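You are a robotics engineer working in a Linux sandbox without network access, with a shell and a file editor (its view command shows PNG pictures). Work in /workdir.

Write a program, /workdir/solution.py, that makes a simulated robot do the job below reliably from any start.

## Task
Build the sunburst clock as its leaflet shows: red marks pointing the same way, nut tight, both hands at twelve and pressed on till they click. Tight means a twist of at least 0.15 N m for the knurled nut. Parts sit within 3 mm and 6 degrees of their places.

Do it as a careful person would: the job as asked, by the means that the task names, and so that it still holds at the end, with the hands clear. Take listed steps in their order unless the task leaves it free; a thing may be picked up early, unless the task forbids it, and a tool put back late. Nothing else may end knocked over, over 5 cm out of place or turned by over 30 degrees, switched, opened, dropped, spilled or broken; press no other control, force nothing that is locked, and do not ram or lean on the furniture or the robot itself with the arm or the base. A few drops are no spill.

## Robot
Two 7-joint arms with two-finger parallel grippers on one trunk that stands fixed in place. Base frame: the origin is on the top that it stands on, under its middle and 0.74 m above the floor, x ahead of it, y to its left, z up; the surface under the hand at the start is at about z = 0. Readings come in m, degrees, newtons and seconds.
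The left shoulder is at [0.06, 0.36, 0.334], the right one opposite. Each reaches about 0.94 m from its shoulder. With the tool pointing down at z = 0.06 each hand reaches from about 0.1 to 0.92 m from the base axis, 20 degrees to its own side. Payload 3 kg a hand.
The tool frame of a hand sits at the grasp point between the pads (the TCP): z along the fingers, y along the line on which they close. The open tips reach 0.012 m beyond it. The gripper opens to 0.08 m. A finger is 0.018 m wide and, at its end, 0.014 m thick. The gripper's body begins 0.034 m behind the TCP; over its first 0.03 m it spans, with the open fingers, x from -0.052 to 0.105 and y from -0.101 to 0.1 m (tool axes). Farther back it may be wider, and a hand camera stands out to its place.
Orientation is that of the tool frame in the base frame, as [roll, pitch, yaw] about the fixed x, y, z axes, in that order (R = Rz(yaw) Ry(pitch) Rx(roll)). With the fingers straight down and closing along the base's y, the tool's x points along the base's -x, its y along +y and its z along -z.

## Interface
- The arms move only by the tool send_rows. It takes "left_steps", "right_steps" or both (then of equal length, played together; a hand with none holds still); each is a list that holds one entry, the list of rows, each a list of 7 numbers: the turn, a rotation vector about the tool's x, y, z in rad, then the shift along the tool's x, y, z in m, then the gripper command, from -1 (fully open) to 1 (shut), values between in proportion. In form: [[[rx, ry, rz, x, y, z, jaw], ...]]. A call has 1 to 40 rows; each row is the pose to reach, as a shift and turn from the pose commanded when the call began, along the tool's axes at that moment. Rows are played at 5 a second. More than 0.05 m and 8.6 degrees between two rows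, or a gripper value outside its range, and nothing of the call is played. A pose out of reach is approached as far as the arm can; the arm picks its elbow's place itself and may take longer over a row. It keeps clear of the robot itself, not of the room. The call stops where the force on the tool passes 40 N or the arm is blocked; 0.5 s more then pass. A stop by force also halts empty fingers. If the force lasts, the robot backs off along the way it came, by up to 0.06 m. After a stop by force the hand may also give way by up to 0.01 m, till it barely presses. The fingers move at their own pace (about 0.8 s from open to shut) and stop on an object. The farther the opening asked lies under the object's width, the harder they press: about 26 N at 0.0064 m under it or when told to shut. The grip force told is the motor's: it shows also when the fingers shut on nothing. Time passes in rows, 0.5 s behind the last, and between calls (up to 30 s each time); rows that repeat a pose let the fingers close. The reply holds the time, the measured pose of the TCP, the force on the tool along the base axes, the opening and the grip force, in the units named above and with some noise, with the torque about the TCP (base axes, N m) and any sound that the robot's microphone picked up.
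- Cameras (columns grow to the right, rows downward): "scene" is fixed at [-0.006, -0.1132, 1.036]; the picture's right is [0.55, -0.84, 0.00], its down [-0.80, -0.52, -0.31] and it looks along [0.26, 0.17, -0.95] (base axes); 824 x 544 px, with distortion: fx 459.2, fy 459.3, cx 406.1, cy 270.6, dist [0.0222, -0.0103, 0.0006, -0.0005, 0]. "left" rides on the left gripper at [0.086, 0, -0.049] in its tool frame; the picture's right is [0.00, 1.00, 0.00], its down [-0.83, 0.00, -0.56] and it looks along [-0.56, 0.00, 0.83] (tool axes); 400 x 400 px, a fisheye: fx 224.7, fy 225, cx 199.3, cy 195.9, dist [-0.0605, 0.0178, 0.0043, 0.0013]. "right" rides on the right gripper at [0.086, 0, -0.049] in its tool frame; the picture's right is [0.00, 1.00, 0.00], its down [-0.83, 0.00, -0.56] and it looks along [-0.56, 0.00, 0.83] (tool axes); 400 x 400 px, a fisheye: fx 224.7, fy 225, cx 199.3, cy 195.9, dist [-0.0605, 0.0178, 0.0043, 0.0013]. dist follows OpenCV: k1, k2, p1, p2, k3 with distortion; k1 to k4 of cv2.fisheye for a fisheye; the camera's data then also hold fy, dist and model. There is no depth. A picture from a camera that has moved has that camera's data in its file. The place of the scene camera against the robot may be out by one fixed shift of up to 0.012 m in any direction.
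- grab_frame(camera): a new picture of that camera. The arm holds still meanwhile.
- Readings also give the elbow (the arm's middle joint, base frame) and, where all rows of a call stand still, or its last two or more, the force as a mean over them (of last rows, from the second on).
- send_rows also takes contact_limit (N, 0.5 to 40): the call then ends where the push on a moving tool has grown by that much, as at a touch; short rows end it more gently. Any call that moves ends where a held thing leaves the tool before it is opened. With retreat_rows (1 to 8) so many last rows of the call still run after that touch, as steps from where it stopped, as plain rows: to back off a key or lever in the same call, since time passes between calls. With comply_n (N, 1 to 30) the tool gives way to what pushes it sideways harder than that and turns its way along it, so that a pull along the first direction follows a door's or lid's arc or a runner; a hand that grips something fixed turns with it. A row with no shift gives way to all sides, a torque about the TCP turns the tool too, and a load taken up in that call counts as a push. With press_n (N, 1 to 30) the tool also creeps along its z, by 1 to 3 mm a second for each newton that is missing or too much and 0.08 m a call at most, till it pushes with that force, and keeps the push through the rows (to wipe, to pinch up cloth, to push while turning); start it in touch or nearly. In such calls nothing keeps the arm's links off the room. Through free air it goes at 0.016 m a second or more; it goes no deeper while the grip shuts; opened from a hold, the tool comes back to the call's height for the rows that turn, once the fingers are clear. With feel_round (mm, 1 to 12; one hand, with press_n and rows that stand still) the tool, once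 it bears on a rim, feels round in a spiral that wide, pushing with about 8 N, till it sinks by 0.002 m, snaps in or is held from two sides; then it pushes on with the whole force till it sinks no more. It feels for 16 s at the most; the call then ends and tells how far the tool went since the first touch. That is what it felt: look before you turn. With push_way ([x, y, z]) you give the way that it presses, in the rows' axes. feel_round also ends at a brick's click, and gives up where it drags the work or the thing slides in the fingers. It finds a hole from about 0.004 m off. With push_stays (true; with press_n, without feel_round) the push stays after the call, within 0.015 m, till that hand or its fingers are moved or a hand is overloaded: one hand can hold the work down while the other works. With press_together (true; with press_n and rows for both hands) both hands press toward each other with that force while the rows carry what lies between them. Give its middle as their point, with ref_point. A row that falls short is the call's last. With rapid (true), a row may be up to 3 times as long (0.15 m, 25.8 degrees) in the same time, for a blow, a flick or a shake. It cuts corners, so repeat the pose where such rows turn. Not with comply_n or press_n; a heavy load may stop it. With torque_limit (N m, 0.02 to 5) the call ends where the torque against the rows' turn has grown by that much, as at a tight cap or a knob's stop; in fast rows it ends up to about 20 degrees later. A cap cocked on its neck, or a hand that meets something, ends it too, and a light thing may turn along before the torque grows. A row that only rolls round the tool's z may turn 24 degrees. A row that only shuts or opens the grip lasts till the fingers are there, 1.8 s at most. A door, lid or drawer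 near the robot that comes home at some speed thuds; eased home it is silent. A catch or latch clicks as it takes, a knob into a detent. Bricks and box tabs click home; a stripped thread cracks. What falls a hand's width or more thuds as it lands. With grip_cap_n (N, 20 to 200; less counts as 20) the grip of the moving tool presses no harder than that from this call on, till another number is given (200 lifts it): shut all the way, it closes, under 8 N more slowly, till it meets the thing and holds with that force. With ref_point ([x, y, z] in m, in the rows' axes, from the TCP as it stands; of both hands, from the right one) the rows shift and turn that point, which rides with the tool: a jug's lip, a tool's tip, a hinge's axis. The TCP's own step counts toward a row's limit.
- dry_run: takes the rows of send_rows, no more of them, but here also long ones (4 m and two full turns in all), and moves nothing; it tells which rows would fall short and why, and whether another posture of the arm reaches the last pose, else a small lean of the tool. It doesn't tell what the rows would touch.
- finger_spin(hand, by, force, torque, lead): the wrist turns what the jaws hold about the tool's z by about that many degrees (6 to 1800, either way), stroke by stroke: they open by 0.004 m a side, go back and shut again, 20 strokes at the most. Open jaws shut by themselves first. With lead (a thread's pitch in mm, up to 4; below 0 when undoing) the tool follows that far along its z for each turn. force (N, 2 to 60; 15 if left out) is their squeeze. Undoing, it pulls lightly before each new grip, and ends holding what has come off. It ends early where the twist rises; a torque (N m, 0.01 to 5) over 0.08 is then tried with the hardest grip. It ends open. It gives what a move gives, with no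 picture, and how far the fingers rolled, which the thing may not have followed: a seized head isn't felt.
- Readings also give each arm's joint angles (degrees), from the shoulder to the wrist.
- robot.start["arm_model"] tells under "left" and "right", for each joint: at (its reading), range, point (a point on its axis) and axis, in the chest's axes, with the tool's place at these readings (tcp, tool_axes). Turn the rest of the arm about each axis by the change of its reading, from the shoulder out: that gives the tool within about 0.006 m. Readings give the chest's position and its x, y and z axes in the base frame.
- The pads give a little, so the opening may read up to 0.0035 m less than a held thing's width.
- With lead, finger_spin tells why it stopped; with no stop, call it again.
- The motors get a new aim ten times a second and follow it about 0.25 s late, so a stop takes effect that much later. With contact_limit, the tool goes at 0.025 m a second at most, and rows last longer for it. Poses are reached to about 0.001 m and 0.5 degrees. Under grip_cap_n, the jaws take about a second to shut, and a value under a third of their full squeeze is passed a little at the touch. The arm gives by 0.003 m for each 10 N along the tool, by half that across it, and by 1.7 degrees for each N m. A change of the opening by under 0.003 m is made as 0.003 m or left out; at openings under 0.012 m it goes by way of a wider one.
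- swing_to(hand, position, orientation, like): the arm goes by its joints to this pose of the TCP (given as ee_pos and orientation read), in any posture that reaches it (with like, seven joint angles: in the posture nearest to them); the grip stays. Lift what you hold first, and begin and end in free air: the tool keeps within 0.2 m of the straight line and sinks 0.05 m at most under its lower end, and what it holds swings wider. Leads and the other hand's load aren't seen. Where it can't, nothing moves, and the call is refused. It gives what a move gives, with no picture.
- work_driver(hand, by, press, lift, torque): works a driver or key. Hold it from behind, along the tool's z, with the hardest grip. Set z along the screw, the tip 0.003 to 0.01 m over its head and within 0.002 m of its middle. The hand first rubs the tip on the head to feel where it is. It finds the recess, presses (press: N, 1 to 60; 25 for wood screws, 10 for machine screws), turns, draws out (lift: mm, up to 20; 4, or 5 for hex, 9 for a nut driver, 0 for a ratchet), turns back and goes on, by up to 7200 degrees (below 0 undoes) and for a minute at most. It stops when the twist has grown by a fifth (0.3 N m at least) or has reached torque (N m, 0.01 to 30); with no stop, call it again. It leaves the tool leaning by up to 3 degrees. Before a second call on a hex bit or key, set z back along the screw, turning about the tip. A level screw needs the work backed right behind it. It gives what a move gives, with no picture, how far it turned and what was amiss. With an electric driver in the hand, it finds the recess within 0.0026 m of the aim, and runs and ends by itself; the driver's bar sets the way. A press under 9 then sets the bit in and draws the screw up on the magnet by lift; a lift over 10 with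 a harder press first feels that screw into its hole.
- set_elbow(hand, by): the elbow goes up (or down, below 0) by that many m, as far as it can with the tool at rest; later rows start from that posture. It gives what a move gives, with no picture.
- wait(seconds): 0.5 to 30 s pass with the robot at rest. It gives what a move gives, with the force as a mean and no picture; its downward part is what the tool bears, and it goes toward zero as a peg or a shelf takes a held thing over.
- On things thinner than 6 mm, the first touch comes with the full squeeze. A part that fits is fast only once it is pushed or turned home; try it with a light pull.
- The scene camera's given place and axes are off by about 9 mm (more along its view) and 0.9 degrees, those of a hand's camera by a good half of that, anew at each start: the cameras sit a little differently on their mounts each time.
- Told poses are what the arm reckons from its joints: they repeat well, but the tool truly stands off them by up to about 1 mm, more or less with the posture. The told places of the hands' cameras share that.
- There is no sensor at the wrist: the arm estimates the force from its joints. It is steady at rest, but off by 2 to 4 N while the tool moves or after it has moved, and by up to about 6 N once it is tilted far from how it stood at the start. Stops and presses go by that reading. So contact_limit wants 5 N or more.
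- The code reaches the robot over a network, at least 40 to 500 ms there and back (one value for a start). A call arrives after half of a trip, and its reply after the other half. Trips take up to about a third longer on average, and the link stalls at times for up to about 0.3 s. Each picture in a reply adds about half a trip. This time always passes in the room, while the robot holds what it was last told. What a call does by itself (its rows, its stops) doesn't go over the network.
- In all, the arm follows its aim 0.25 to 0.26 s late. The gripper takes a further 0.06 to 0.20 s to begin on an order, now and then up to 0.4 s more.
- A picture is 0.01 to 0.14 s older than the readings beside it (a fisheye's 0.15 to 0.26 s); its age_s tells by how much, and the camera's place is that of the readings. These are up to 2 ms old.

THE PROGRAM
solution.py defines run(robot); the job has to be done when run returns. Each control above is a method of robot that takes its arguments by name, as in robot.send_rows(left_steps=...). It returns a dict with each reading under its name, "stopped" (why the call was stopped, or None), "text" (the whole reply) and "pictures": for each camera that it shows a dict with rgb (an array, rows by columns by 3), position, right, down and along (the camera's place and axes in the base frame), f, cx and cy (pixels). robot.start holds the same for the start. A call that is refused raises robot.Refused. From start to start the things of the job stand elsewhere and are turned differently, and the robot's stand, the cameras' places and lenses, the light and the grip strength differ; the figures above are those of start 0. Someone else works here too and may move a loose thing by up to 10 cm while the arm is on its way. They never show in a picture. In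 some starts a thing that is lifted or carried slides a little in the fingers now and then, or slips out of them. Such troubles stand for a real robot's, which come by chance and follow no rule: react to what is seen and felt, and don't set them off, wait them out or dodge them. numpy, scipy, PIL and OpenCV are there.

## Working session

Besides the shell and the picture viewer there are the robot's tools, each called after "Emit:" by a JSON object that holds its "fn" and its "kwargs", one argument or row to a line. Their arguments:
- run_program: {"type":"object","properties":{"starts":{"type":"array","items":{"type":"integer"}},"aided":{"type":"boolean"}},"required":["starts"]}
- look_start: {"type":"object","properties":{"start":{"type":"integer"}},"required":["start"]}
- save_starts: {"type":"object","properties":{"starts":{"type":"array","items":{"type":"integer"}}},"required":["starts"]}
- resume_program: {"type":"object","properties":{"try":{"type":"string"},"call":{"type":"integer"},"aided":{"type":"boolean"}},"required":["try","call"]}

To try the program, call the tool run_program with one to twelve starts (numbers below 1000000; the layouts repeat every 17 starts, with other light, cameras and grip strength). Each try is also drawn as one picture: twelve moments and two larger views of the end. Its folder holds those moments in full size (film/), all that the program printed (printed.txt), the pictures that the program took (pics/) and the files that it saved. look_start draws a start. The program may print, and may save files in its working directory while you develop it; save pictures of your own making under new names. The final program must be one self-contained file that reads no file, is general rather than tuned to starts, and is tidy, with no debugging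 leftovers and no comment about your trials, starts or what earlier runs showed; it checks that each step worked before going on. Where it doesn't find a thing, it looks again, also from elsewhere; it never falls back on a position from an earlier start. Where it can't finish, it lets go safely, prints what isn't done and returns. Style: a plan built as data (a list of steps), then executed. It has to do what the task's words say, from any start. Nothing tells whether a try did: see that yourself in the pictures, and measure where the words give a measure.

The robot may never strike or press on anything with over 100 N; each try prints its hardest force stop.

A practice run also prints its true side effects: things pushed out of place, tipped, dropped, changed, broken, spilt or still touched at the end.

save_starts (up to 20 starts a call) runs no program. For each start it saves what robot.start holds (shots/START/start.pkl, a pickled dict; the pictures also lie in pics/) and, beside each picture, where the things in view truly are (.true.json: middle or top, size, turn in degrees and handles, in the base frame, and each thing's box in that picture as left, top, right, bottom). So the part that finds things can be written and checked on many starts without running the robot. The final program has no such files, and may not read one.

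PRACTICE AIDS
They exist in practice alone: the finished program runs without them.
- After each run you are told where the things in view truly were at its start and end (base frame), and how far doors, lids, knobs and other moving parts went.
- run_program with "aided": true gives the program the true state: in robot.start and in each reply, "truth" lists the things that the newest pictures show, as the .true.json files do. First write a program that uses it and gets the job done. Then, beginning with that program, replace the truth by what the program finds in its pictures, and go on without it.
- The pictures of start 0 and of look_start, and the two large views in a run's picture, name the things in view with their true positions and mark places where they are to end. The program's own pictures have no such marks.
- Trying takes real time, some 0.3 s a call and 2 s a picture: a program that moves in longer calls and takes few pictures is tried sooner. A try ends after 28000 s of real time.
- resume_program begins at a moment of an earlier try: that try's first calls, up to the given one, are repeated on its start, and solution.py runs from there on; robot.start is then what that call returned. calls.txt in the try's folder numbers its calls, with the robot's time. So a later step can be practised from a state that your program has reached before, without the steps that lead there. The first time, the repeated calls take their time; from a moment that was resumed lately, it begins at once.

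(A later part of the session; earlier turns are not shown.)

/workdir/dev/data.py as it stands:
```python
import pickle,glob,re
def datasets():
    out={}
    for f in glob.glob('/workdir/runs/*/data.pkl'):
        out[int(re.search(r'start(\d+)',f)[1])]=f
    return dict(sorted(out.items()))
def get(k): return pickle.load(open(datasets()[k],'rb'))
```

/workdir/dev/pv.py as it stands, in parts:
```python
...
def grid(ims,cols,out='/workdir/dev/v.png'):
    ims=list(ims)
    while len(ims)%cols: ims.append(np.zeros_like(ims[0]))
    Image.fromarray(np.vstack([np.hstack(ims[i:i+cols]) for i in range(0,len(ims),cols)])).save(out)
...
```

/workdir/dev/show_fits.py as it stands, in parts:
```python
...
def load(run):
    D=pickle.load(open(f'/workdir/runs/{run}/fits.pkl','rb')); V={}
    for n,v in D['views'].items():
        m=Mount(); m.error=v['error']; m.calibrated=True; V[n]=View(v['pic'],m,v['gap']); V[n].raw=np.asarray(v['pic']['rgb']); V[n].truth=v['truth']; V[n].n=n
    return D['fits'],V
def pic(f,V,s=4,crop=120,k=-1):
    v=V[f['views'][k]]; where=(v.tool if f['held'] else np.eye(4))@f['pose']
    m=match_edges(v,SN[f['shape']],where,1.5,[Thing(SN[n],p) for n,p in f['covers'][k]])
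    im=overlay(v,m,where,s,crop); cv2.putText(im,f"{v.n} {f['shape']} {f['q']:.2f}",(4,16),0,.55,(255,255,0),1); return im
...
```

Emit:
{"fn": "run_program", "kwargs": {
  "starts": [23,24,26,27,29,32],
  "aided": true
}}

```text
start 23: the program ran to its end; ended at 760 s after 515 calls; force stops 0; side effects: none; picture: runs/049_start23/film.png
truly, at the start (base frame, m): clock back middle [0.351, 0.099, 0.028], turned -85.0 degrees; long brown ray middle [0.273, 0.352, 0.014], turned 100.0 degrees; long brown ray middle [0.365, 0.372, 0.014], turned 102.0 degrees; long brown ray middle [0.456, 0.391, 0.014], turned 104.0 degrees; short teal ray middle [0.322, 0.348, 0.014], turned 100.0 degrees; short teal ray middle [0.414, 0.368, 0.014], turned 102.0 degrees; short teal ray middle [0.506, 0.387, 0.014], turned 104.0 degrees; clock dial middle [0.359, -0.236, 0.007], turned -85.0 degrees; knurled nut middle [0.255, -0.091, 0.005], turned -87.0 degrees; long minute hand middle [0.188, -0.299, 0.005], turned 57.0 degrees; clock leaflet middle [0.659, 0.053, 0.133], turned -89.0 degrees; star middle [0.29, 0.5, 0.035], turned -90.0 degrees; ray rest middle [0.387, 0.367, 0.005], turned -78.0 degrees; yellow peg light middle [0.309, 0.547, 0.025], turned -150.0 degrees; yellow peg light middle [0.309, 0.583, 0.025], turned 170.0 degrees; red peg light middle [0.271, 0.547, 0.025], turned -150.0 degrees
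truly, at the end (base frame, m): clock back middle [0.351, 0.1, 0.028], turned -87.0 degrees; long brown ray middle [0.29, 0.178, 0.022], turned 124.0 degrees; long brown ray middle [0.299, 0.015, 0.022], turned -117.0 degrees; long brown ray middle [0.435, 0.104, 0.022], turned 3.0 degrees; short teal ray middle [0.377, 0.17, 0.022], turned 63.0 degrees; short teal ray middle [0.262, 0.095, 0.022], turned -177.0 degrees; short teal ray middle [0.386, 0.032, 0.022], turned -57.0 degrees; clock dial middle [0.341, 0.099, 0.032], turned -88.0 degrees; knurled nut middle [0.341, 0.099, 0.033], turned -131.0 degrees; short hour hand middle [0.355, 0.1, 0.044], turned -86.0 degrees; long minute hand middle [0.363, 0.1, 0.053], turned -87.0 degrees; yellow peg light middle [0.309, 0.547, 0.025], turned -150.0 degrees; medium tree tier middle [0.445, 0.635, 0.031], turned -108.0 degrees; tree base middle [0.335, 0.8, 0.026], turned -90.0 degrees; star middle [0.29, 0.5, 0.035], turned -90.0 degrees; peg block middle [0.29, 0.575, 0.008], turned -90.0 degrees
done 1336 s

start 24: the program ran to its end; ended at 972 s after 573 calls; force stops 0; side effects: none; picture: runs/049_start24/film.png
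truly, at the start (base frame, m): clock back middle [0.386, -0.025, 0.028], turned -87.0 degrees; long brown ray middle [0.324, 0.226, 0.014], turned 104.0 degrees; long brown ray middle [0.414, 0.252, 0.014], turned 106.0 degrees; long brown ray middle [0.504, 0.278, 0.014], turned 108.0 degrees; short teal ray middle [0.372, 0.226, 0.014], turned 104.0 degrees; short teal ray middle [0.463, 0.252, 0.014], turned 106.0 degrees; short teal ray middle [0.553, 0.278, 0.014], turned 108.0 degrees; clock dial middle [0.281, -0.414, 0.007], turned -122.0 degrees; knurled nut middle [0.212, -0.057, 0.005], turned 163.0 degrees; short hour hand middle [0.152, -0.151, 0.005], turned 2.0 degrees; long minute hand middle [0.315, -0.24, 0.005], turned 7.0 degrees; clock leaflet middle [0.655, -0.076, 0.133], turned -91.0 degrees; ray rest middle [0.436, 0.249, 0.005], turned -74.0 degrees; star middle [0.29, 0.4, 0.035], turned -90.0 degrees; yellow peg light middle [0.309, 0.447, 0.025], turned -150.0 degrees; medium tree tier middle [0.445, 0.535, 0.031], turned -108.0 degrees
truly, at the end (base frame, m): clock back middle [0.384, -0.024, 0.028], turned -87.0 degrees; long brown ray middle [0.323, 0.054, 0.022], turned 123.0 degrees; long brown ray middle [0.331, -0.108, 0.022], turned -116.0 degrees; long brown ray middle [0.467, -0.02, 0.022], turned 3.0 degrees; short teal ray middle [0.417, -0.092, 0.022], turned -57.0 degrees; short teal ray middle [0.294, -0.029, 0.022], turned -177.0 degrees; short teal ray middle [0.409, 0.046, 0.022], turned 63.0 degrees; clock dial middle [0.374, -0.025, 0.032], turned -88.0 degrees; knurled nut middle [0.373, -0.025, 0.033], turned 134.0 degrees; short hour hand middle [0.387, -0.025, 0.044], turned -88.0 degrees; long minute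 hand middle [0.395, -0.024, 0.053], turned -87.0 degrees; tree base middle [0.335, 0.7, 0.026], turned -90.0 degrees
done 1587 s

start 26: the program ran to its end; ended at 872 s after 595 calls; force stops 1, the hardest at 40 N; side effects: none; picture: runs/049_start26/film.png
truly, at the start (base frame, m): clock back middle [0.265, 0.109, 0.028], turned -91.0 degrees; long brown ray middle [0.261, 0.376, 0.014], turned 77.0 degrees; long brown ray middle [0.353, 0.358, 0.014], turned 79.0 degrees; long brown ray middle [0.445, 0.34, 0.014], turned 81.0 degrees; short teal ray middle [0.304, 0.353, 0.014], turned 77.0 degrees; short teal ray middle [0.397, 0.335, 0.014], turned 79.0 degrees; short teal ray middle [0.489, 0.317, 0.014], turned 81.0 degrees; clock dial middle [0.412, -0.166, 0.007], turned -103.0 degrees; knurled nut middle [0.274, -0.08, 0.005], turned -114.0 degrees; short hour hand middle [0.186, -0.139, 0.005], turned -118.0 degrees; long minute hand middle [0.222, -0.252, 0.005], turned 134.0 degrees; clock leaflet middle [0.603, 0.007, 0.133], turned -87.0 degrees; medium tree tier middle [0.395, 0.635, 0.031], turned -108.0 degrees; star middle [0.24, 0.5, 0.035], turned -90.0 degrees; yellow peg light middle [0.259, 0.547, 0.025], turned -150.0 degrees; ray rest middle [0.372, 0.345, 0.005], turned -101.0 degrees
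truly, at the end (base frame, m): clock back middle [0.266, 0.109, 0.028], turned -91.0 degrees; long brown ray middle [0.21, 0.192, 0.022], turned 119.0 degrees; long brown ray middle [0.207, 0.03, 0.022], turned -121.0 degrees; long brown ray middle [0.349, 0.108, 0.022], turned -1.0 degrees; short teal ray middle [0.297, 0.178, 0.022], turned 59.0 degrees; short teal ray middle [0.176, 0.111, 0.022], turned 179.0 degrees; short teal ray middle [0.294, 0.04, 0.022], turned -61.0 degrees; clock dial middle [0.255, 0.11, 0.032], turned -92.0 degrees; knurled nut middle [0.256, 0.11, 0.033], turned -149.0 degrees; short hour hand middle [0.27, 0.11, 0.044], turned -90.0 degrees; long minute hand middle [0.277, 0.11, 0.053], turned -90.0 degrees; yellow peg light middle [0.259, 0.655, 0.025], turned 90.0 degrees; yellow peg light middle [0.259, 0.619, 0.025], turned 130.0 degrees; medium tree tier middle [0.395, 0.635, 0.031], turned -108.0 degrees; red peg light middle [0.221, 0.655, 0.025], turned 90.0 degrees; yellow peg light middle [0.259, 0.583, 0.025], turned 170.0 degrees
done 1503 s

start 27: the program ran to its end; ended at 237 s after 144 calls; force stops 0; side effects: none; picture: runs/049_start27/film.png
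truly, at the start (base frame, m): clock back middle [0.365, 0.099, 0.028], turned -97.0 degrees; long brown ray middle [0.241, 0.352, 0.014], turned 98.0 degrees; long brown ray middle [0.333, 0.368, 0.014], turned 100.0 degrees; long brown ray middle [0.426, 0.384, 0.014], turned 102.0 degrees; short teal ray middle [0.289, 0.346, 0.014], turned 98.0 degrees; short teal ray middle [0.382, 0.362, 0.014], turned 100.0 degrees; short teal ray middle [0.475, 0.378, 0.014], turned 102.0 degrees; clock dial middle [0.464, -0.195, 0.007], turned 10.0 degrees; knurled nut middle [0.222, -0.174, 0.005], turned 146.0 degrees; short hour hand middle [0.253, -0.085, 0.005], turned 70.0 degrees; long minute hand middle [0.236, -0.332, 0.005], turned 126.0 degrees; clock leaflet middle [0.674, 0.04, 0.133], turned -90.0 degrees; star middle [0.29, 0.5, 0.035], turned -90.0 degrees; medium tree tier middle [0.445, 0.635, 0.031], turned -108.0 degrees; yellow peg light middle [0.309, 0.547, 0.025], turned -150.0 degrees; ray rest middle [0.356, 0.363, 0.005], turned -80.0 degrees
truly, at the end (base frame, m): clock back middle [0.366, 0.099, 0.028], turned -97.0 degrees; long brown ray middle [0.319, 0.188, 0.022], turned 112.0 degrees; long brown ray middle [0.299, 0.026, 0.022], turned -127.0 degrees; long brown ray middle [0.449, 0.09, 0.022], turned -7.0 degrees; short teal ray middle [0.289, 0.346, 0.014], turned 98.0 degrees; short teal ray middle [0.382, 0.362, 0.014], turned 100.0 degrees; short teal ray middle [0.475, 0.378, 0.014], turned 102.0 degrees; clock dial middle [0.464, -0.195, 0.007], turned 10.0 degrees; knurled nut middle [0.222, -0.174, 0.005], turned 146.0 degrees; short hour hand middle [0.253, -0.085, 0.005], turned 70.0 degrees; long minute hand middle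 [0.236, -0.332, 0.005], turned 126.0 degrees; yellow peg light middle [0.309, 0.655, 0.025], turned 90.0 degrees; red peg light middle [0.271, 0.655, 0.025], turned 90.0 degrees; yellow peg light middle [0.309, 0.619, 0.025], turned 130.0 degrees; red peg light middle [0.271, 0.619, 0.025], turned 130.0 degrees; yellow peg light middle [0.309, 0.583, 0.025], turned 170.0 degrees
long brown ray at 8: there is no free spot for the long brown ray
While recovering: there is no free spot for the long brown ray
long brown ray at 8: there is no free spot for the long brown ray
While recovering: there is no free spot for the long brown ray
long brown ray at 8: there is no free spot for the long brown ray
While recovering: there is no free spot for the long brown ray
long brown ray at 8: there is no free spot for the long brown ray
While recovering: there is no free spot for the long brown ray
long brown ray at 8: there is no free spot for the long brown ray
While recovering: there is no free spot for the long brown ray
long brown ray at 8: there is no free spot for the long brown ray
While recovering: there is no free spot for the long brown ray
long brown ray at 8: there is no free spot for the long brown ray
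While recovering: there is no free spot for the long brown ray
long brown ray at 8: there is no free spot for the long brown ray
While recovering: there is no free spot for the long brown ray
GAVE UP at long brown ray at 8

start 29: the program ran to its end; ended at 1143 s after 741 calls; force stops 0; side effects: none; picture: runs/049_start29/film.png
truly, at the start (base frame, m): clock back middle [0.348, -0.247, 0.028], turned -87.0 degrees; long brown ray middle [0.169, -0.001, 0.014], turned 105.0 degrees; long brown ray middle [0.258, 0.026, 0.014], turned 107.0 degrees; long brown ray middle [0.348, 0.053, 0.014], turned 109.0 degrees; short teal ray middle [0.217, -0.001, 0.014], turned 105.0 degrees; short teal ray middle [0.307, 0.026, 0.014], turned 107.0 degrees; short teal ray middle [0.397, 0.053, 0.014], turned 109.0 degrees; clock dial middle [0.432, -0.63, 0.007], turned 41.0 degrees; knurled nut middle [0.304, -0.483, 0.005], turned -23.0 degrees; short hour hand middle [0.257, -0.557, 0.005], turned -49.0 degrees; clock leaflet middle [0.612, -0.316, 0.133], turned -89.0 degrees
truly, at the end (base frame, m): clock back middle [0.352, -0.252, 0.028], turned -86.0 degrees; long brown ray middle [0.289, -0.175, 0.022], turned 124.0 degrees; long brown ray middle [0.435, -0.246, 0.022], turned 4.0 degrees; long brown ray middle [0.301, -0.337, 0.022], turned -116.0 degrees; short teal ray middle [0.262, -0.258, 0.022], turned -176.0 degrees; short teal ray middle [0.386, -0.318, 0.022], turned -55.0 degrees; short teal ray middle [0.376, -0.181, 0.022], turned 65.0 degrees; clock dial middle [0.341, -0.252, 0.032], turned -87.0 degrees; knurled nut middle [0.341, -0.253, 0.033], turned -59.0 degrees; short hour hand middle [0.355, -0.252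, 0.044], turned -86.0 degrees; long minute hand middle [0.363, -0.251, 0.053], turned -86.0 degrees; large tree tier middle [0.285, 0.67, 0.033], turned -78.0 degrees; small tree tier middle [0.44, 0.56, 0.03], turned -70.0 degrees
done 1876 s

start 32: the program ran to its end; ended at 794 s after 526 calls; force stops 0; side effects: none; picture: runs/049_start32/film.png
truly, at the start (base frame, m): clock back middle [0.33, 0.056, 0.028], turned 174.0 degrees; long brown ray middle [0.193, 0.315, 0.014], turned 96.0 degrees; long brown ray middle [0.285, 0.327, 0.014], turned 98.0 degrees; long brown ray middle [0.378, 0.34, 0.014], turned 100.0 degrees; short teal ray middle [0.241, 0.307, 0.014], turned 96.0 degrees; short teal ray middle [0.334, 0.32, 0.014], turned 98.0 degrees; short teal ray middle [0.427, 0.333, 0.014], turned 100.0 degrees; clock dial middle [0.425, -0.268, 0.007], turned -25.0 degrees; knurled nut middle [0.301, -0.209, 0.005], turned 67.0 degrees; short hour hand middle [0.314, -0.276, 0.005], turned -144.0 degrees; long minute hand middle [0.256, -0.335, 0.005], turned 35.0 degrees; clock leaflet middle [0.619, -0.05, 0.133], turned -90.0 degrees; medium tree tier middle [0.395, 0.585, 0.031], turned -108.0 degrees; ray rest middle [0.307, 0.321, 0.005], turned -82.0 degrees; star middle [0.24, 0.45, 0.035], turned -90.0 degrees; yellow peg light middle [0.259, 0.497, 0.025], turned -150.0 degrees
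truly, at the end (base frame, m): clock back middle [0.331, 0.055, 0.028], turned 173.0 degrees; long brown ray middle [0.419, 0.102, 0.022], turned 23.0 degrees; long brown ray middle [0.258, 0.121, 0.022], turned 143.0 degrees; long brown ray middle [0.321, -0.029, 0.022], turned -97.0 degrees; short teal ray middle [0.396, 0.016, 0.022], turned -37.0 degrees; short teal ray middle [0.259, 0.033, 0.022], turned -157.0 degrees; short teal ray middle [0.342, 0.145, 0.022], turned 83.0 degrees; clock dial middle [0.333, 0.065, 0.032], turned 172.0 degrees; knurled nut middle [0.332, 0.065, 0.033], turned -72.0 degrees; short hour hand middle [0.33, 0.051, 0.044], turned 173.0 degrees; long minute hand middle [0.33, 0.044, 0.053], turned 174.0 degrees; yellow peg light middle [0.259, 0.605, 0.025], turned 90.0 degrees; tree base middle [0.285, 0.75, 0.026], turned -90.0 degrees; red peg light middle [0.221, 0.605, 0.025], turned 90.0 degrees; yellow peg light middle [0.259, 0.569, 0.025], turned 130.0 degrees; medium tree tier middle [0.395, 0.585, 0.031], turned -108.0 degrees
done 1450 s
```

```bash
cd /workdir; tail -40 runs/049_start27/log.txt | cut -c1-260; grep -n "stopped\|force" runs/049_start26/log.txt | grep -v contact_limit | head; grep -n "40 N\|passes" runs/049_start26/log.txt | cut -c1-400 | head
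```

```text
   fit#126 recognise long brown ray q=0.63 n=90 d=[ 0.46  0.86 -0.08 -0.05 -0.24  0.41] at=[241.46 346.33   9.69]
   fit#126 recognise long brown ray q=0.62 n=90 d=[ 0.47  0.86 -0.08 -0.05 -0.24 -0.13] at=[241.46 346.33   9.68]
   fit#126 recognise long brown ray q=0.30 n=79 d=[ 0.95 -1.6  -0.01  0.02  0.08 -1.85] at=[268.22 341.72   9.76]
   fit#126 confirm short teal ray q=0.97 n=69 d=[ 0.39 -0.44 -0.24  0.01 -0.01  0.3 ] at=[288.48 354.17   9.78]
 #127 approach r {'contact_limit': 8.0} z=41.6 F=[0.3, 0.5, 1.4] T=-0.18 gap=0.0257/0.2 
   fit#129 approach long brown ray q=0.56 n=90 d=[ 0.63  0.38  0.01 -0.11 -0.28  0.13] at=[241.   346.9    9.69]
   fit#129 take long brown ray q=0.58 n=180 d=[-0.61 -0.25  0.24 -0.12 -0.23 -0.16] at=[241.33 346.33   9.93]
 #130 close_on r {'contact_limit': 7.0} z=25.6 F=[1.9, -0.4, 1.2] T=-0.11 gap=0.0257/0.0 
   fit#133 take long brown ray q=0.51 n=72 d=[ 0.33  0.01 -0.   -0.05 -0.08 -0.01] at=[241.28 346.66   9.93]
   fit#133 recognise long brown ray q=0.51 n=73 d=[ 0.75  0.02 -0.16 -0.06 -0.14 -0.01] at=[241.21 347.08   9.78]
   fit#133 recognise long brown ray q=0.29 n=38 d=[0.25 0.95 0.24 0.01 0.08 2.62] at=[260.11 326.    10.18]
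   fit#133 recognise long brown ray q=0.43 n=44 d=[ 1.65 -2.27  0.23  0.01  0.04 -1.35] at=[267.58 336.01  10.16]
   fit#133 take long brown ray q=0.50 n=72 d=[-0.26 -0.24 -0.02 -0.05 -0.17  0.09] at=[241.49 346.85   9.91]
   fit#138 fit_held long brown ray q=0.45 n=71 d=[ 0.24 -0.26 -0.05 -0.32 -0.18 -0.2 ] at=[-40.2   -0.37  21.99]
   fit#138 fit_held long brown ray q=0.47 n=74 d=[-0.04 -0.31  0.03 -0.34 -0.11 -0.14] at=[-39.94  -0.42  21.86]
   fit#138 fit_held long brown ray q=0.51 n=75 d=[-3.06 -0.52 -5.09 -0.49 -0.49 -0.23] at=[-41.08  -0.6   22.4 ]
   fit#138 fit_held long brown ray q=0.47 n=77 d=[-2.55 -0.63  2.13 -1.11 -0.88 -0.12] at=[-42.81  -0.72  23.37]
   fit#138 fit_held long brown ray q=0.51 n=73 d=[-0.13 -0.24 -3.64 -0.17  0.07 -0.09] at=[-39.23  -0.34  21.47]
   fit#138 fit_held long brown ray q=0.47 n=74 d=[-0.24 -0.34  3.8  -0.4  -0.21 -0.18] at=[-40.38  -0.45  22.11]
   fit#138 fit_held long brown ray q=0.45 n=71 d=[ 2.73 -0.21 -2.16 -0.08  0.41  0.01] at=[-37.29  -0.34  20.49]
   fit#138 fit_held long brown ray q=0.38 n=66 d=[ 1.45 -0.08  5.08  0.84 -7.42  0.07] at=[-37.26  -0.21  21.14]
   fit#138 fit_held long brown ray q=0.60 n=24 d=[3.31 0.15 0.31 0.28 1.19 0.3 ] at=[-44.21   0.02  -2.94]
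   fit#138 fit_held long brown ray q=0.53 n=24 d=[ 2.75 -0.35 -0.11  0.55  1.13 -0.42] at=[-44.86  -0.48   3.87]
   fit#138 fit_held long brown ray q=0.39 n=41 d=[ 1.83 -0.82 -0.65  0.05  1.36 -0.94] at=[-44.14  -0.94  10.79]
   fit#138 fit_held long brown ray q=0.36 n=58 d=[ 1.58 -0.61 -1.06  0.37  1.01 -0.71] at=[-43.06  -0.73  17.31]
   fit#138 fit_held long brown ray q=0.29 n=73 d=[-2.75  0.32 -0.73 -0.51  0.14  0.89] at=[-34.81   0.23  27.18]
   fit#138 fit_held long brown ray q=0.28 n=72 d=[ 0.32  0.11  3.15 -1.79 -6.54  0.34] at=[-36.25  -0.01  29.69]
   fit#138 fit_held long brown ray q=0.67 n=90 d=[ 2.45 -0.6  -2.68  1.    1.14 -0.57] at=[-31.41  -0.72  40.54]
   fit#138 fit_held long brown ray q=0.00 n=0 d=[ 0. -0.  0. -0. -0.  0.] at=[-26.53  -0.11  40.97]
   fit#138 fit_held long brown ray q=0.21 n=33 d=[ 0.59 -0.   -1.31  1.07  1.11 -0.95] at=[-34.27  21.28  23.29]
   fit#138 fit_held long brown ray q=0.39 n=36 d=[-0.21  1.85 -0.18 -0.11  0.41 -0.49] at=[-35.61  17.76  22.04]
   fit#138 fit_held long brown ray q=0.30 n=54 d=[ 0.14 -0.02  0.06  1.48 -0.12 -2.19] at=[-38.61  10.93  21.86]
   fit#138 fit_held long brown ray q=0.49 n=73 d=[-0.1  -5.71 -0.14  0.71 -0.13 -7.91] at=[-40.23  -0.22  22.03]
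   fit#138 fit_held long brown ray q=0.49 n=73 d=[-0.03  4.75 -0.09 -1.97 -0.25  7.29] at=[-40.22  -0.97  21.98]
   fit#138 fit_held long brown ray q=0.28 n=50 d=[ 0.09 -0.96  0.84 -1.35 -1.04  1.08] at=[-38.34 -12.11  21.09]
   fit#138 fit_held long brown ray q=0.32 n=37 d=[ 0.73 -1.59 -0.95 -0.46  0.8   0.96] at=[-36.32 -18.04  22.96]
   fit#138 fit_held long brown ray q=0.28 n=32 d=[-0.58 -1.28 -1.69  0.19  1.78  0.35] at=[-32.43 -21.9   23.47]
   fit#138 see_back clock back q=0.80 n=344 d=[-1.21 -0.98  0.34  0.2   0.09  0.31] at=[355.19  99.48   0.12]
 #140 stand_clear r {'contact_limit': 6.0} z=40.2 F=[1.1, -1.3, 1.6] T=-0.22 gap=0.0192/35.7 ['stopped in row 27 (right hand): the force on the tool changed by as much as was asked; the commanded pose now ']
== end call 144 t=237.0 real=431
392: #509 click_home l {'press_n': 18} z=60.8 F=[-1.5, 1.4, 5.2] T=0.1 gap=0.0059/0.0 ['heard: snap', 'stopped in row 2 (left hand): the force on the tool passed its limit at 40 N (the readings are from after the ']
392: #509 click_home l {'press_n': 18} z=60.8 F=[-1.5, 1.4, 5.2] T=0.1 gap=0.0059/0.0 ['heard: snap', 'stopped in row 2 (left hand): the force on the tool passed its limit at 40 N (the readings are from after the ']
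```

View /workdir/runs/049_start27/film.png

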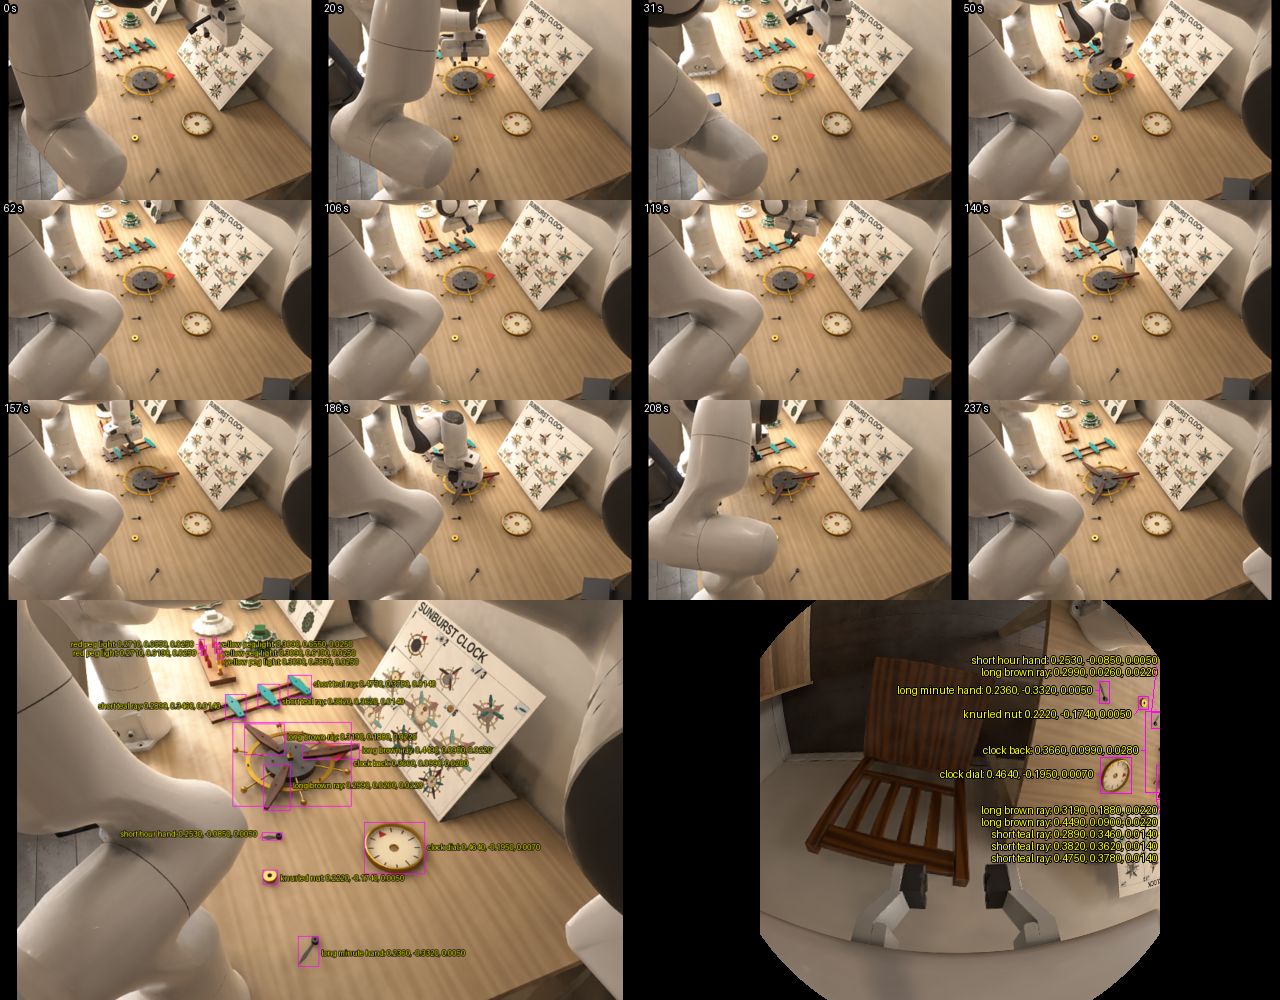

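```bash
cd /workdir && cat dev/show_fits.py; python3 dev/show_fits.py 049_start27 brown 2 400 126 133 138 2>&1 | tail -5
```

```text
import sys; sys.path[:0]=['/workdir','/workdir/dev']
from pv import *
import pickle
SN={x.name:x for x in(BACK,DIAL,NUT,BROWN_RAY,TEAL_RAY,HOUR_HAND,MINUTE_HAND)}
def load(run):
    D=pickle.load(open(f'/workdir/runs/{run}/fits.pkl','rb')); V={}
    for n,v in D['views'].items():
        m=Mount(); m.error=v['error']; m.calibrated=True; V[n]=View(v['pic'],m,v['gap']); V[n].raw=np.asarray(v['pic']['rgb']); V[n].truth=v['truth']; V[n].n=n
    return D['fits'],V
def pic(f,V,s=4,crop=120,k=-1):
    v=V[f['views'][k]]; where=(v.tool if f['held'] else np.eye(4))@f['pose']
    m=match_edges(v,SN[f['shape']],where,1.5,[Thing(SN[n],p) for n,p in f['covers'][k]])
    im=overlay(v,m,where,s,crop); cv2.putText(im,f"{v.n} {f['shape']} {f['q']:.2f}",(4,16),0,.55,(255,255,0),1); return im
if __name__=='__main__':
    F,V=load(sys.argv[1]); name=sys.argv[2]; s=int(sys.argv[3]); crop=int(sys.argv[4]); want=list(map(int,sys.argv[5:]))
    last={f['views'][-1]:f for f in F if name in f['shape'] and (not want or f['views'][-1] in want)}
    grid([pic(f,V,s,crop) for f in list(last.values())[:16]],4)
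```

```bash
cd /workdir && cat dev/pv.py | head -40; cat > dev/t20.py <<'E'
from show_fits import *
F,V=load('049_start27')
fs=[]
for n in (126,129,133,138):
    fs.append([f for f in F if f['views'][-1]==n and 'brown' in f['shape']][0])
ims=[pic(f,V,2,320) for f in fs]
grid(ims,2)
E
cd dev && python3 t20.py
```

```text
import sys,time; sys.path[:0]=['/workdir','/workdir/dev']
from clock import *
from data import *
from PIL import Image
np.set_printoptions(precision=2,suppress=True,linewidth=200)
def grid(ims,cols,out='/workdir/dev/v.png'):
    ims=list(ims)
    while len(ims)%cols: ims.append(np.zeros_like(ims[0]))
    Image.fromarray(np.vstack([np.hstack(ims[i:i+cols]) for i in range(0,len(ims),cols)])).save(out)
def true_pose(t):
    n=t['name']; c=t['centre']; z=t['foot_top_z'][0]
    if 'ray' in n and 'rest' not in n: return shift(c[0],c[1],z)@turn('z',t['yaw'])@shift(-.006 if 'brown' in n else .008)
    off={'clock back':-.0103,'short hour hand':-.014,'long minute hand':-.0215,'clock leaflet':-.0965}.get(n,0)
    return shift(c[0],c[1],z)@turn('z',t['yaw']+90)@shift(off)
SH={'clock back':BACK,'short hour hand':HOUR_HAND,'long minute hand':MINUTE_HAND,'clock leaflet':LEAFLET,'clock dial':DIAL,'knurled nut':NUT,'long brown ray':BROWN_RAY,'short teal ray':TEAL_RAY}
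def views(d,mounts=None):
    mounts=mounts or {s:Mount() for s in SIDES}; out=[]
    for s in d['shots']:
        v=View(s['pic'],mounts[s['side']],s['gap']); v.tag=s['tag']; v.side=s['side']; v.truth=s['truth']; v.raw=s['pic']['rgb']; out.append(v)
    return out
def tr(v,name,d=None):
    L=[t for t in v.truth if t['name']==name] or ([t for t in d['truth'] if t['name']==name] if d else [])
    return [true_pose(t) for t in L]
def err(A,B):
    return np.r_[(A[:3,3]-B[:3,3])*1e3,wrap(heading(A)-heading(B)),lean(A)]
def overlay(v,m,where,s=2,crop=None,size=None):
    im=cv2.resize(getattr(v,'raw',np.clip(v.image,0,255).astype(np.uint8)),None,fx=s,fy=s,interpolation=cv2.INTER_CUBIC)
    px=v.pixels(carry(where,m.points)); r=((px-m.pixels)*m.normals).sum(1)
    for p,q,f,e in zip(px,m.pixels,m.found,r):
        col=(0,255,0) if f and abs(e)<.8 else (255,0,255) if f else (0,80,255)
        cv2.circle(im,tuple(np.round((p+.5)*s-.5).astype(int)),1,col,-1)
        if f and abs(e)>=.8: cv2.line(im,tuple(np.round((p+.5)*s-.5).astype(int)),tuple(np.round((q+.5)*s-.5).astype(int)),col,1)
    if crop:
        c=((px.max(0)+px.min(0))/2*s).astype(int) if len(px) else np.array([200*s]*2); h=crop*s//2
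        im=np.pad(im,((h,h),(h,h),(0,0)))[c[1]:c[1]+2*h,c[0]:c[0]+2*h].copy()
    return im
import pickle
def cviews(k):
    d=get(k); V=views(d); C=pickle.load(open('/workdir/dev/cals.pkl','rb'))
    for v in V: v.mount.error=C[k,v.side][0]; v.mount.calibrated=True
```

View /workdir/dev/v.png

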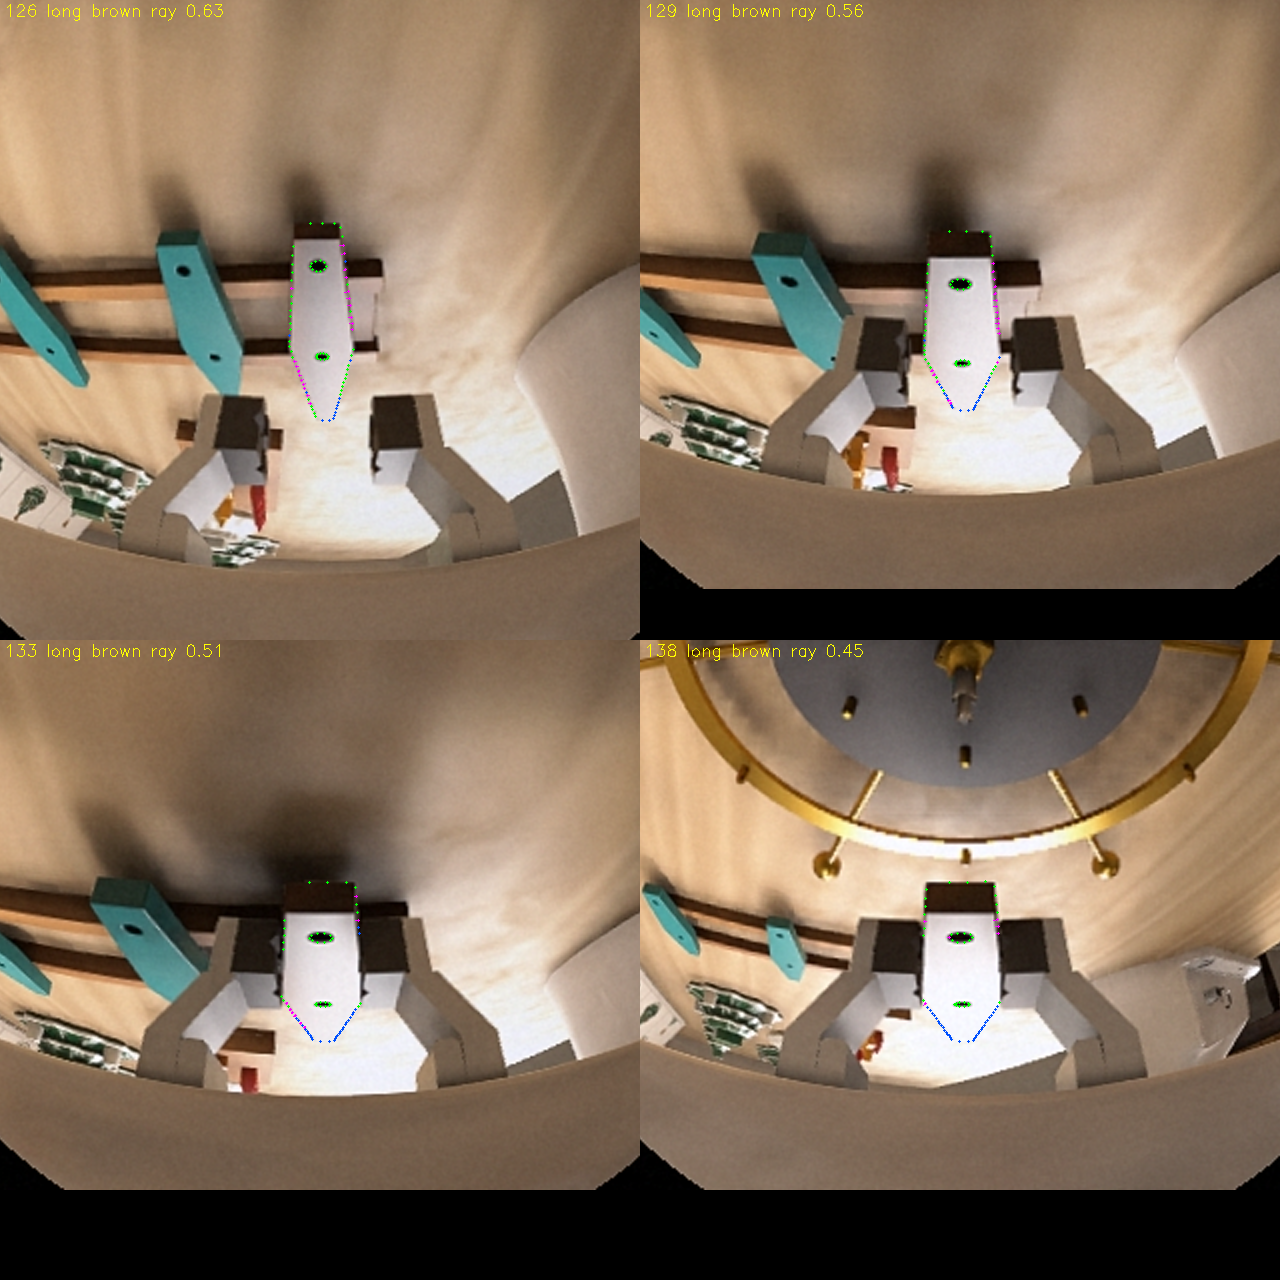

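```bash
cd /workdir/dev && cat t16.py; cat > t20.py <<'E'
from show_fits import *
F,V=load('049_start27')
fs=sorted([f for f in F if f['views'][-1]==138 and 'brown' in f['shape']],key=lambda f:-f['q'])[:4]
ims=[pic(f,V,3,200) for f in fs]
grid(ims,2)
print(V[138].raw[255:285:3,180:225:3].min(2))
E
python3 t20.py
```

```text
import sys; sys.path[:0]=['/workdir','/workdir/dev']
from show_fits import *
import clock,inspect,collections,random
src=inspect.getsource(clock.match_edges)
def variant(code):
    s=src.replace('''    steps = np.einsum("nkc,nc->nk", logs[:, 5:-15] - logs[:, 15:-5], tones)\n''','''    contrast = logs[:, 5:-15] - logs[:, 15:-5]\n    steps = np.einsum("nkc,nc->nk", contrast, tones)\n    '''+code+'\n')
    ns=dict(vars(clock)); exec(s,ns); return ns['match_edges']
VAR={'old':variant('pass'),
 'max.25':variant('steps=np.maximum(steps,.25*norm(contrast,axis=2))'),
 'max.4':variant('steps=np.maximum(steps,.4*norm(contrast,axis=2))'),
 'weak.4':variant('steps=np.where(steps.max(1,keepdims=True)<.14,np.maximum(steps,.4*norm(contrast,axis=2)),steps)'),
 'sum':variant('steps=np.maximum(steps,0)*.8+.25*norm(contrast,axis=2)-.02')}
NAMES={v.name:k for k,v in SH.items()}
rows=[]; random.seed(0)
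for run in sys.argv[1:]:
    F,V=load(run)
    for f in F:
        if f['who'] in('seen_on_clock',) and 'hand' in f['shape'] and f['q']<.7: continue
        if f['shape']=='clock back' and random.random()<.8: continue
        if f['shape']=='leaflet': continue
        vs=[V[n] for n in f['views']]; v=vs[-1]; shape=SN[f['shape']]
        T=[true_pose(t) for w in vs for t in w.truth or [] if t['name']==NAMES[f['shape']]]
        where=(v.tool if f['held'] else np.eye(4))@f['pose']
        e=min([(apart(where,t)*1e3+(0 if shape is NUT else abs(wrap(heading(where)-heading(t)))*.7)) for t in T],default=99)
        label='true' if e<5.5 else 'false' if e>12 else None
        if not label: continue
        cov=dict(zip(f['views'],f['covers'])); out=[]
        for name,m in VAR.items():
            clock.match_edges=m
            t=clock.fit(shape,vs,f['guess'],f['spread'],f['reach'],lambda w,p:[Thing(SN[n],q) for n,q in cov[w.n]],(lambda w:w.tool) if f['held'] else (lambda w:np.eye(4)))
            out.append((t.quality,norm((t.pose-f['pose'])[:3,3])*1e3))
        rows.append((run,f['shape'],f['who'],label,f['views'][-1],np.array(out)))
pickle.dump((list(VAR),rows),open('dev/t16.pkl','wb'))
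G=collections.defaultdict(list)
for r in rows: G[r[1],'seek' if r[2]=='seek' else 'near',r[3]].append(r[5])
print(list(VAR))
for k in sorted(G):
    a=np.array(G[k]); p=(2,15,50) if k[2]=='true' else (98,85,50)
    print(k,len(a),*[np.percentile(a[:,i,0],p) for i in range(len(VAR))],'shift',np.percentile(a[:,1:,1],90,axis=0) if k[2]=='true' else '')
[[ 14  12  12  11  13  14  15   9  11  13  10 149 192 190 189]
 [ 16  15  12  14  12  13  14  11  12  12  14 114 186 189 186]
 [ 89  86  83  85  83  82  83  84  79  76  77 101 187 182 180]
 [202 203 208 213 218 215 214 213 208 197 191  99 154 139 133]
 [209 207 215 215 220 219 218 220 216 203 198 100   6  16  13]
 [217 218 221 228 221 210 224 230 221 210 207  74  16  17  17]
 [223 226 227  53   5   5   3 120 230 218 216 114  29  21  23]
 [229 229 233 237 169 155 197 238 234 228 220 151  28  29  23]
 [232 233 235 233 238 234 237 234 236 236 226 198  31  22  22]
 [235 237 238 240 237 236 242 240 240 237 238 236   9  23  22]]
```

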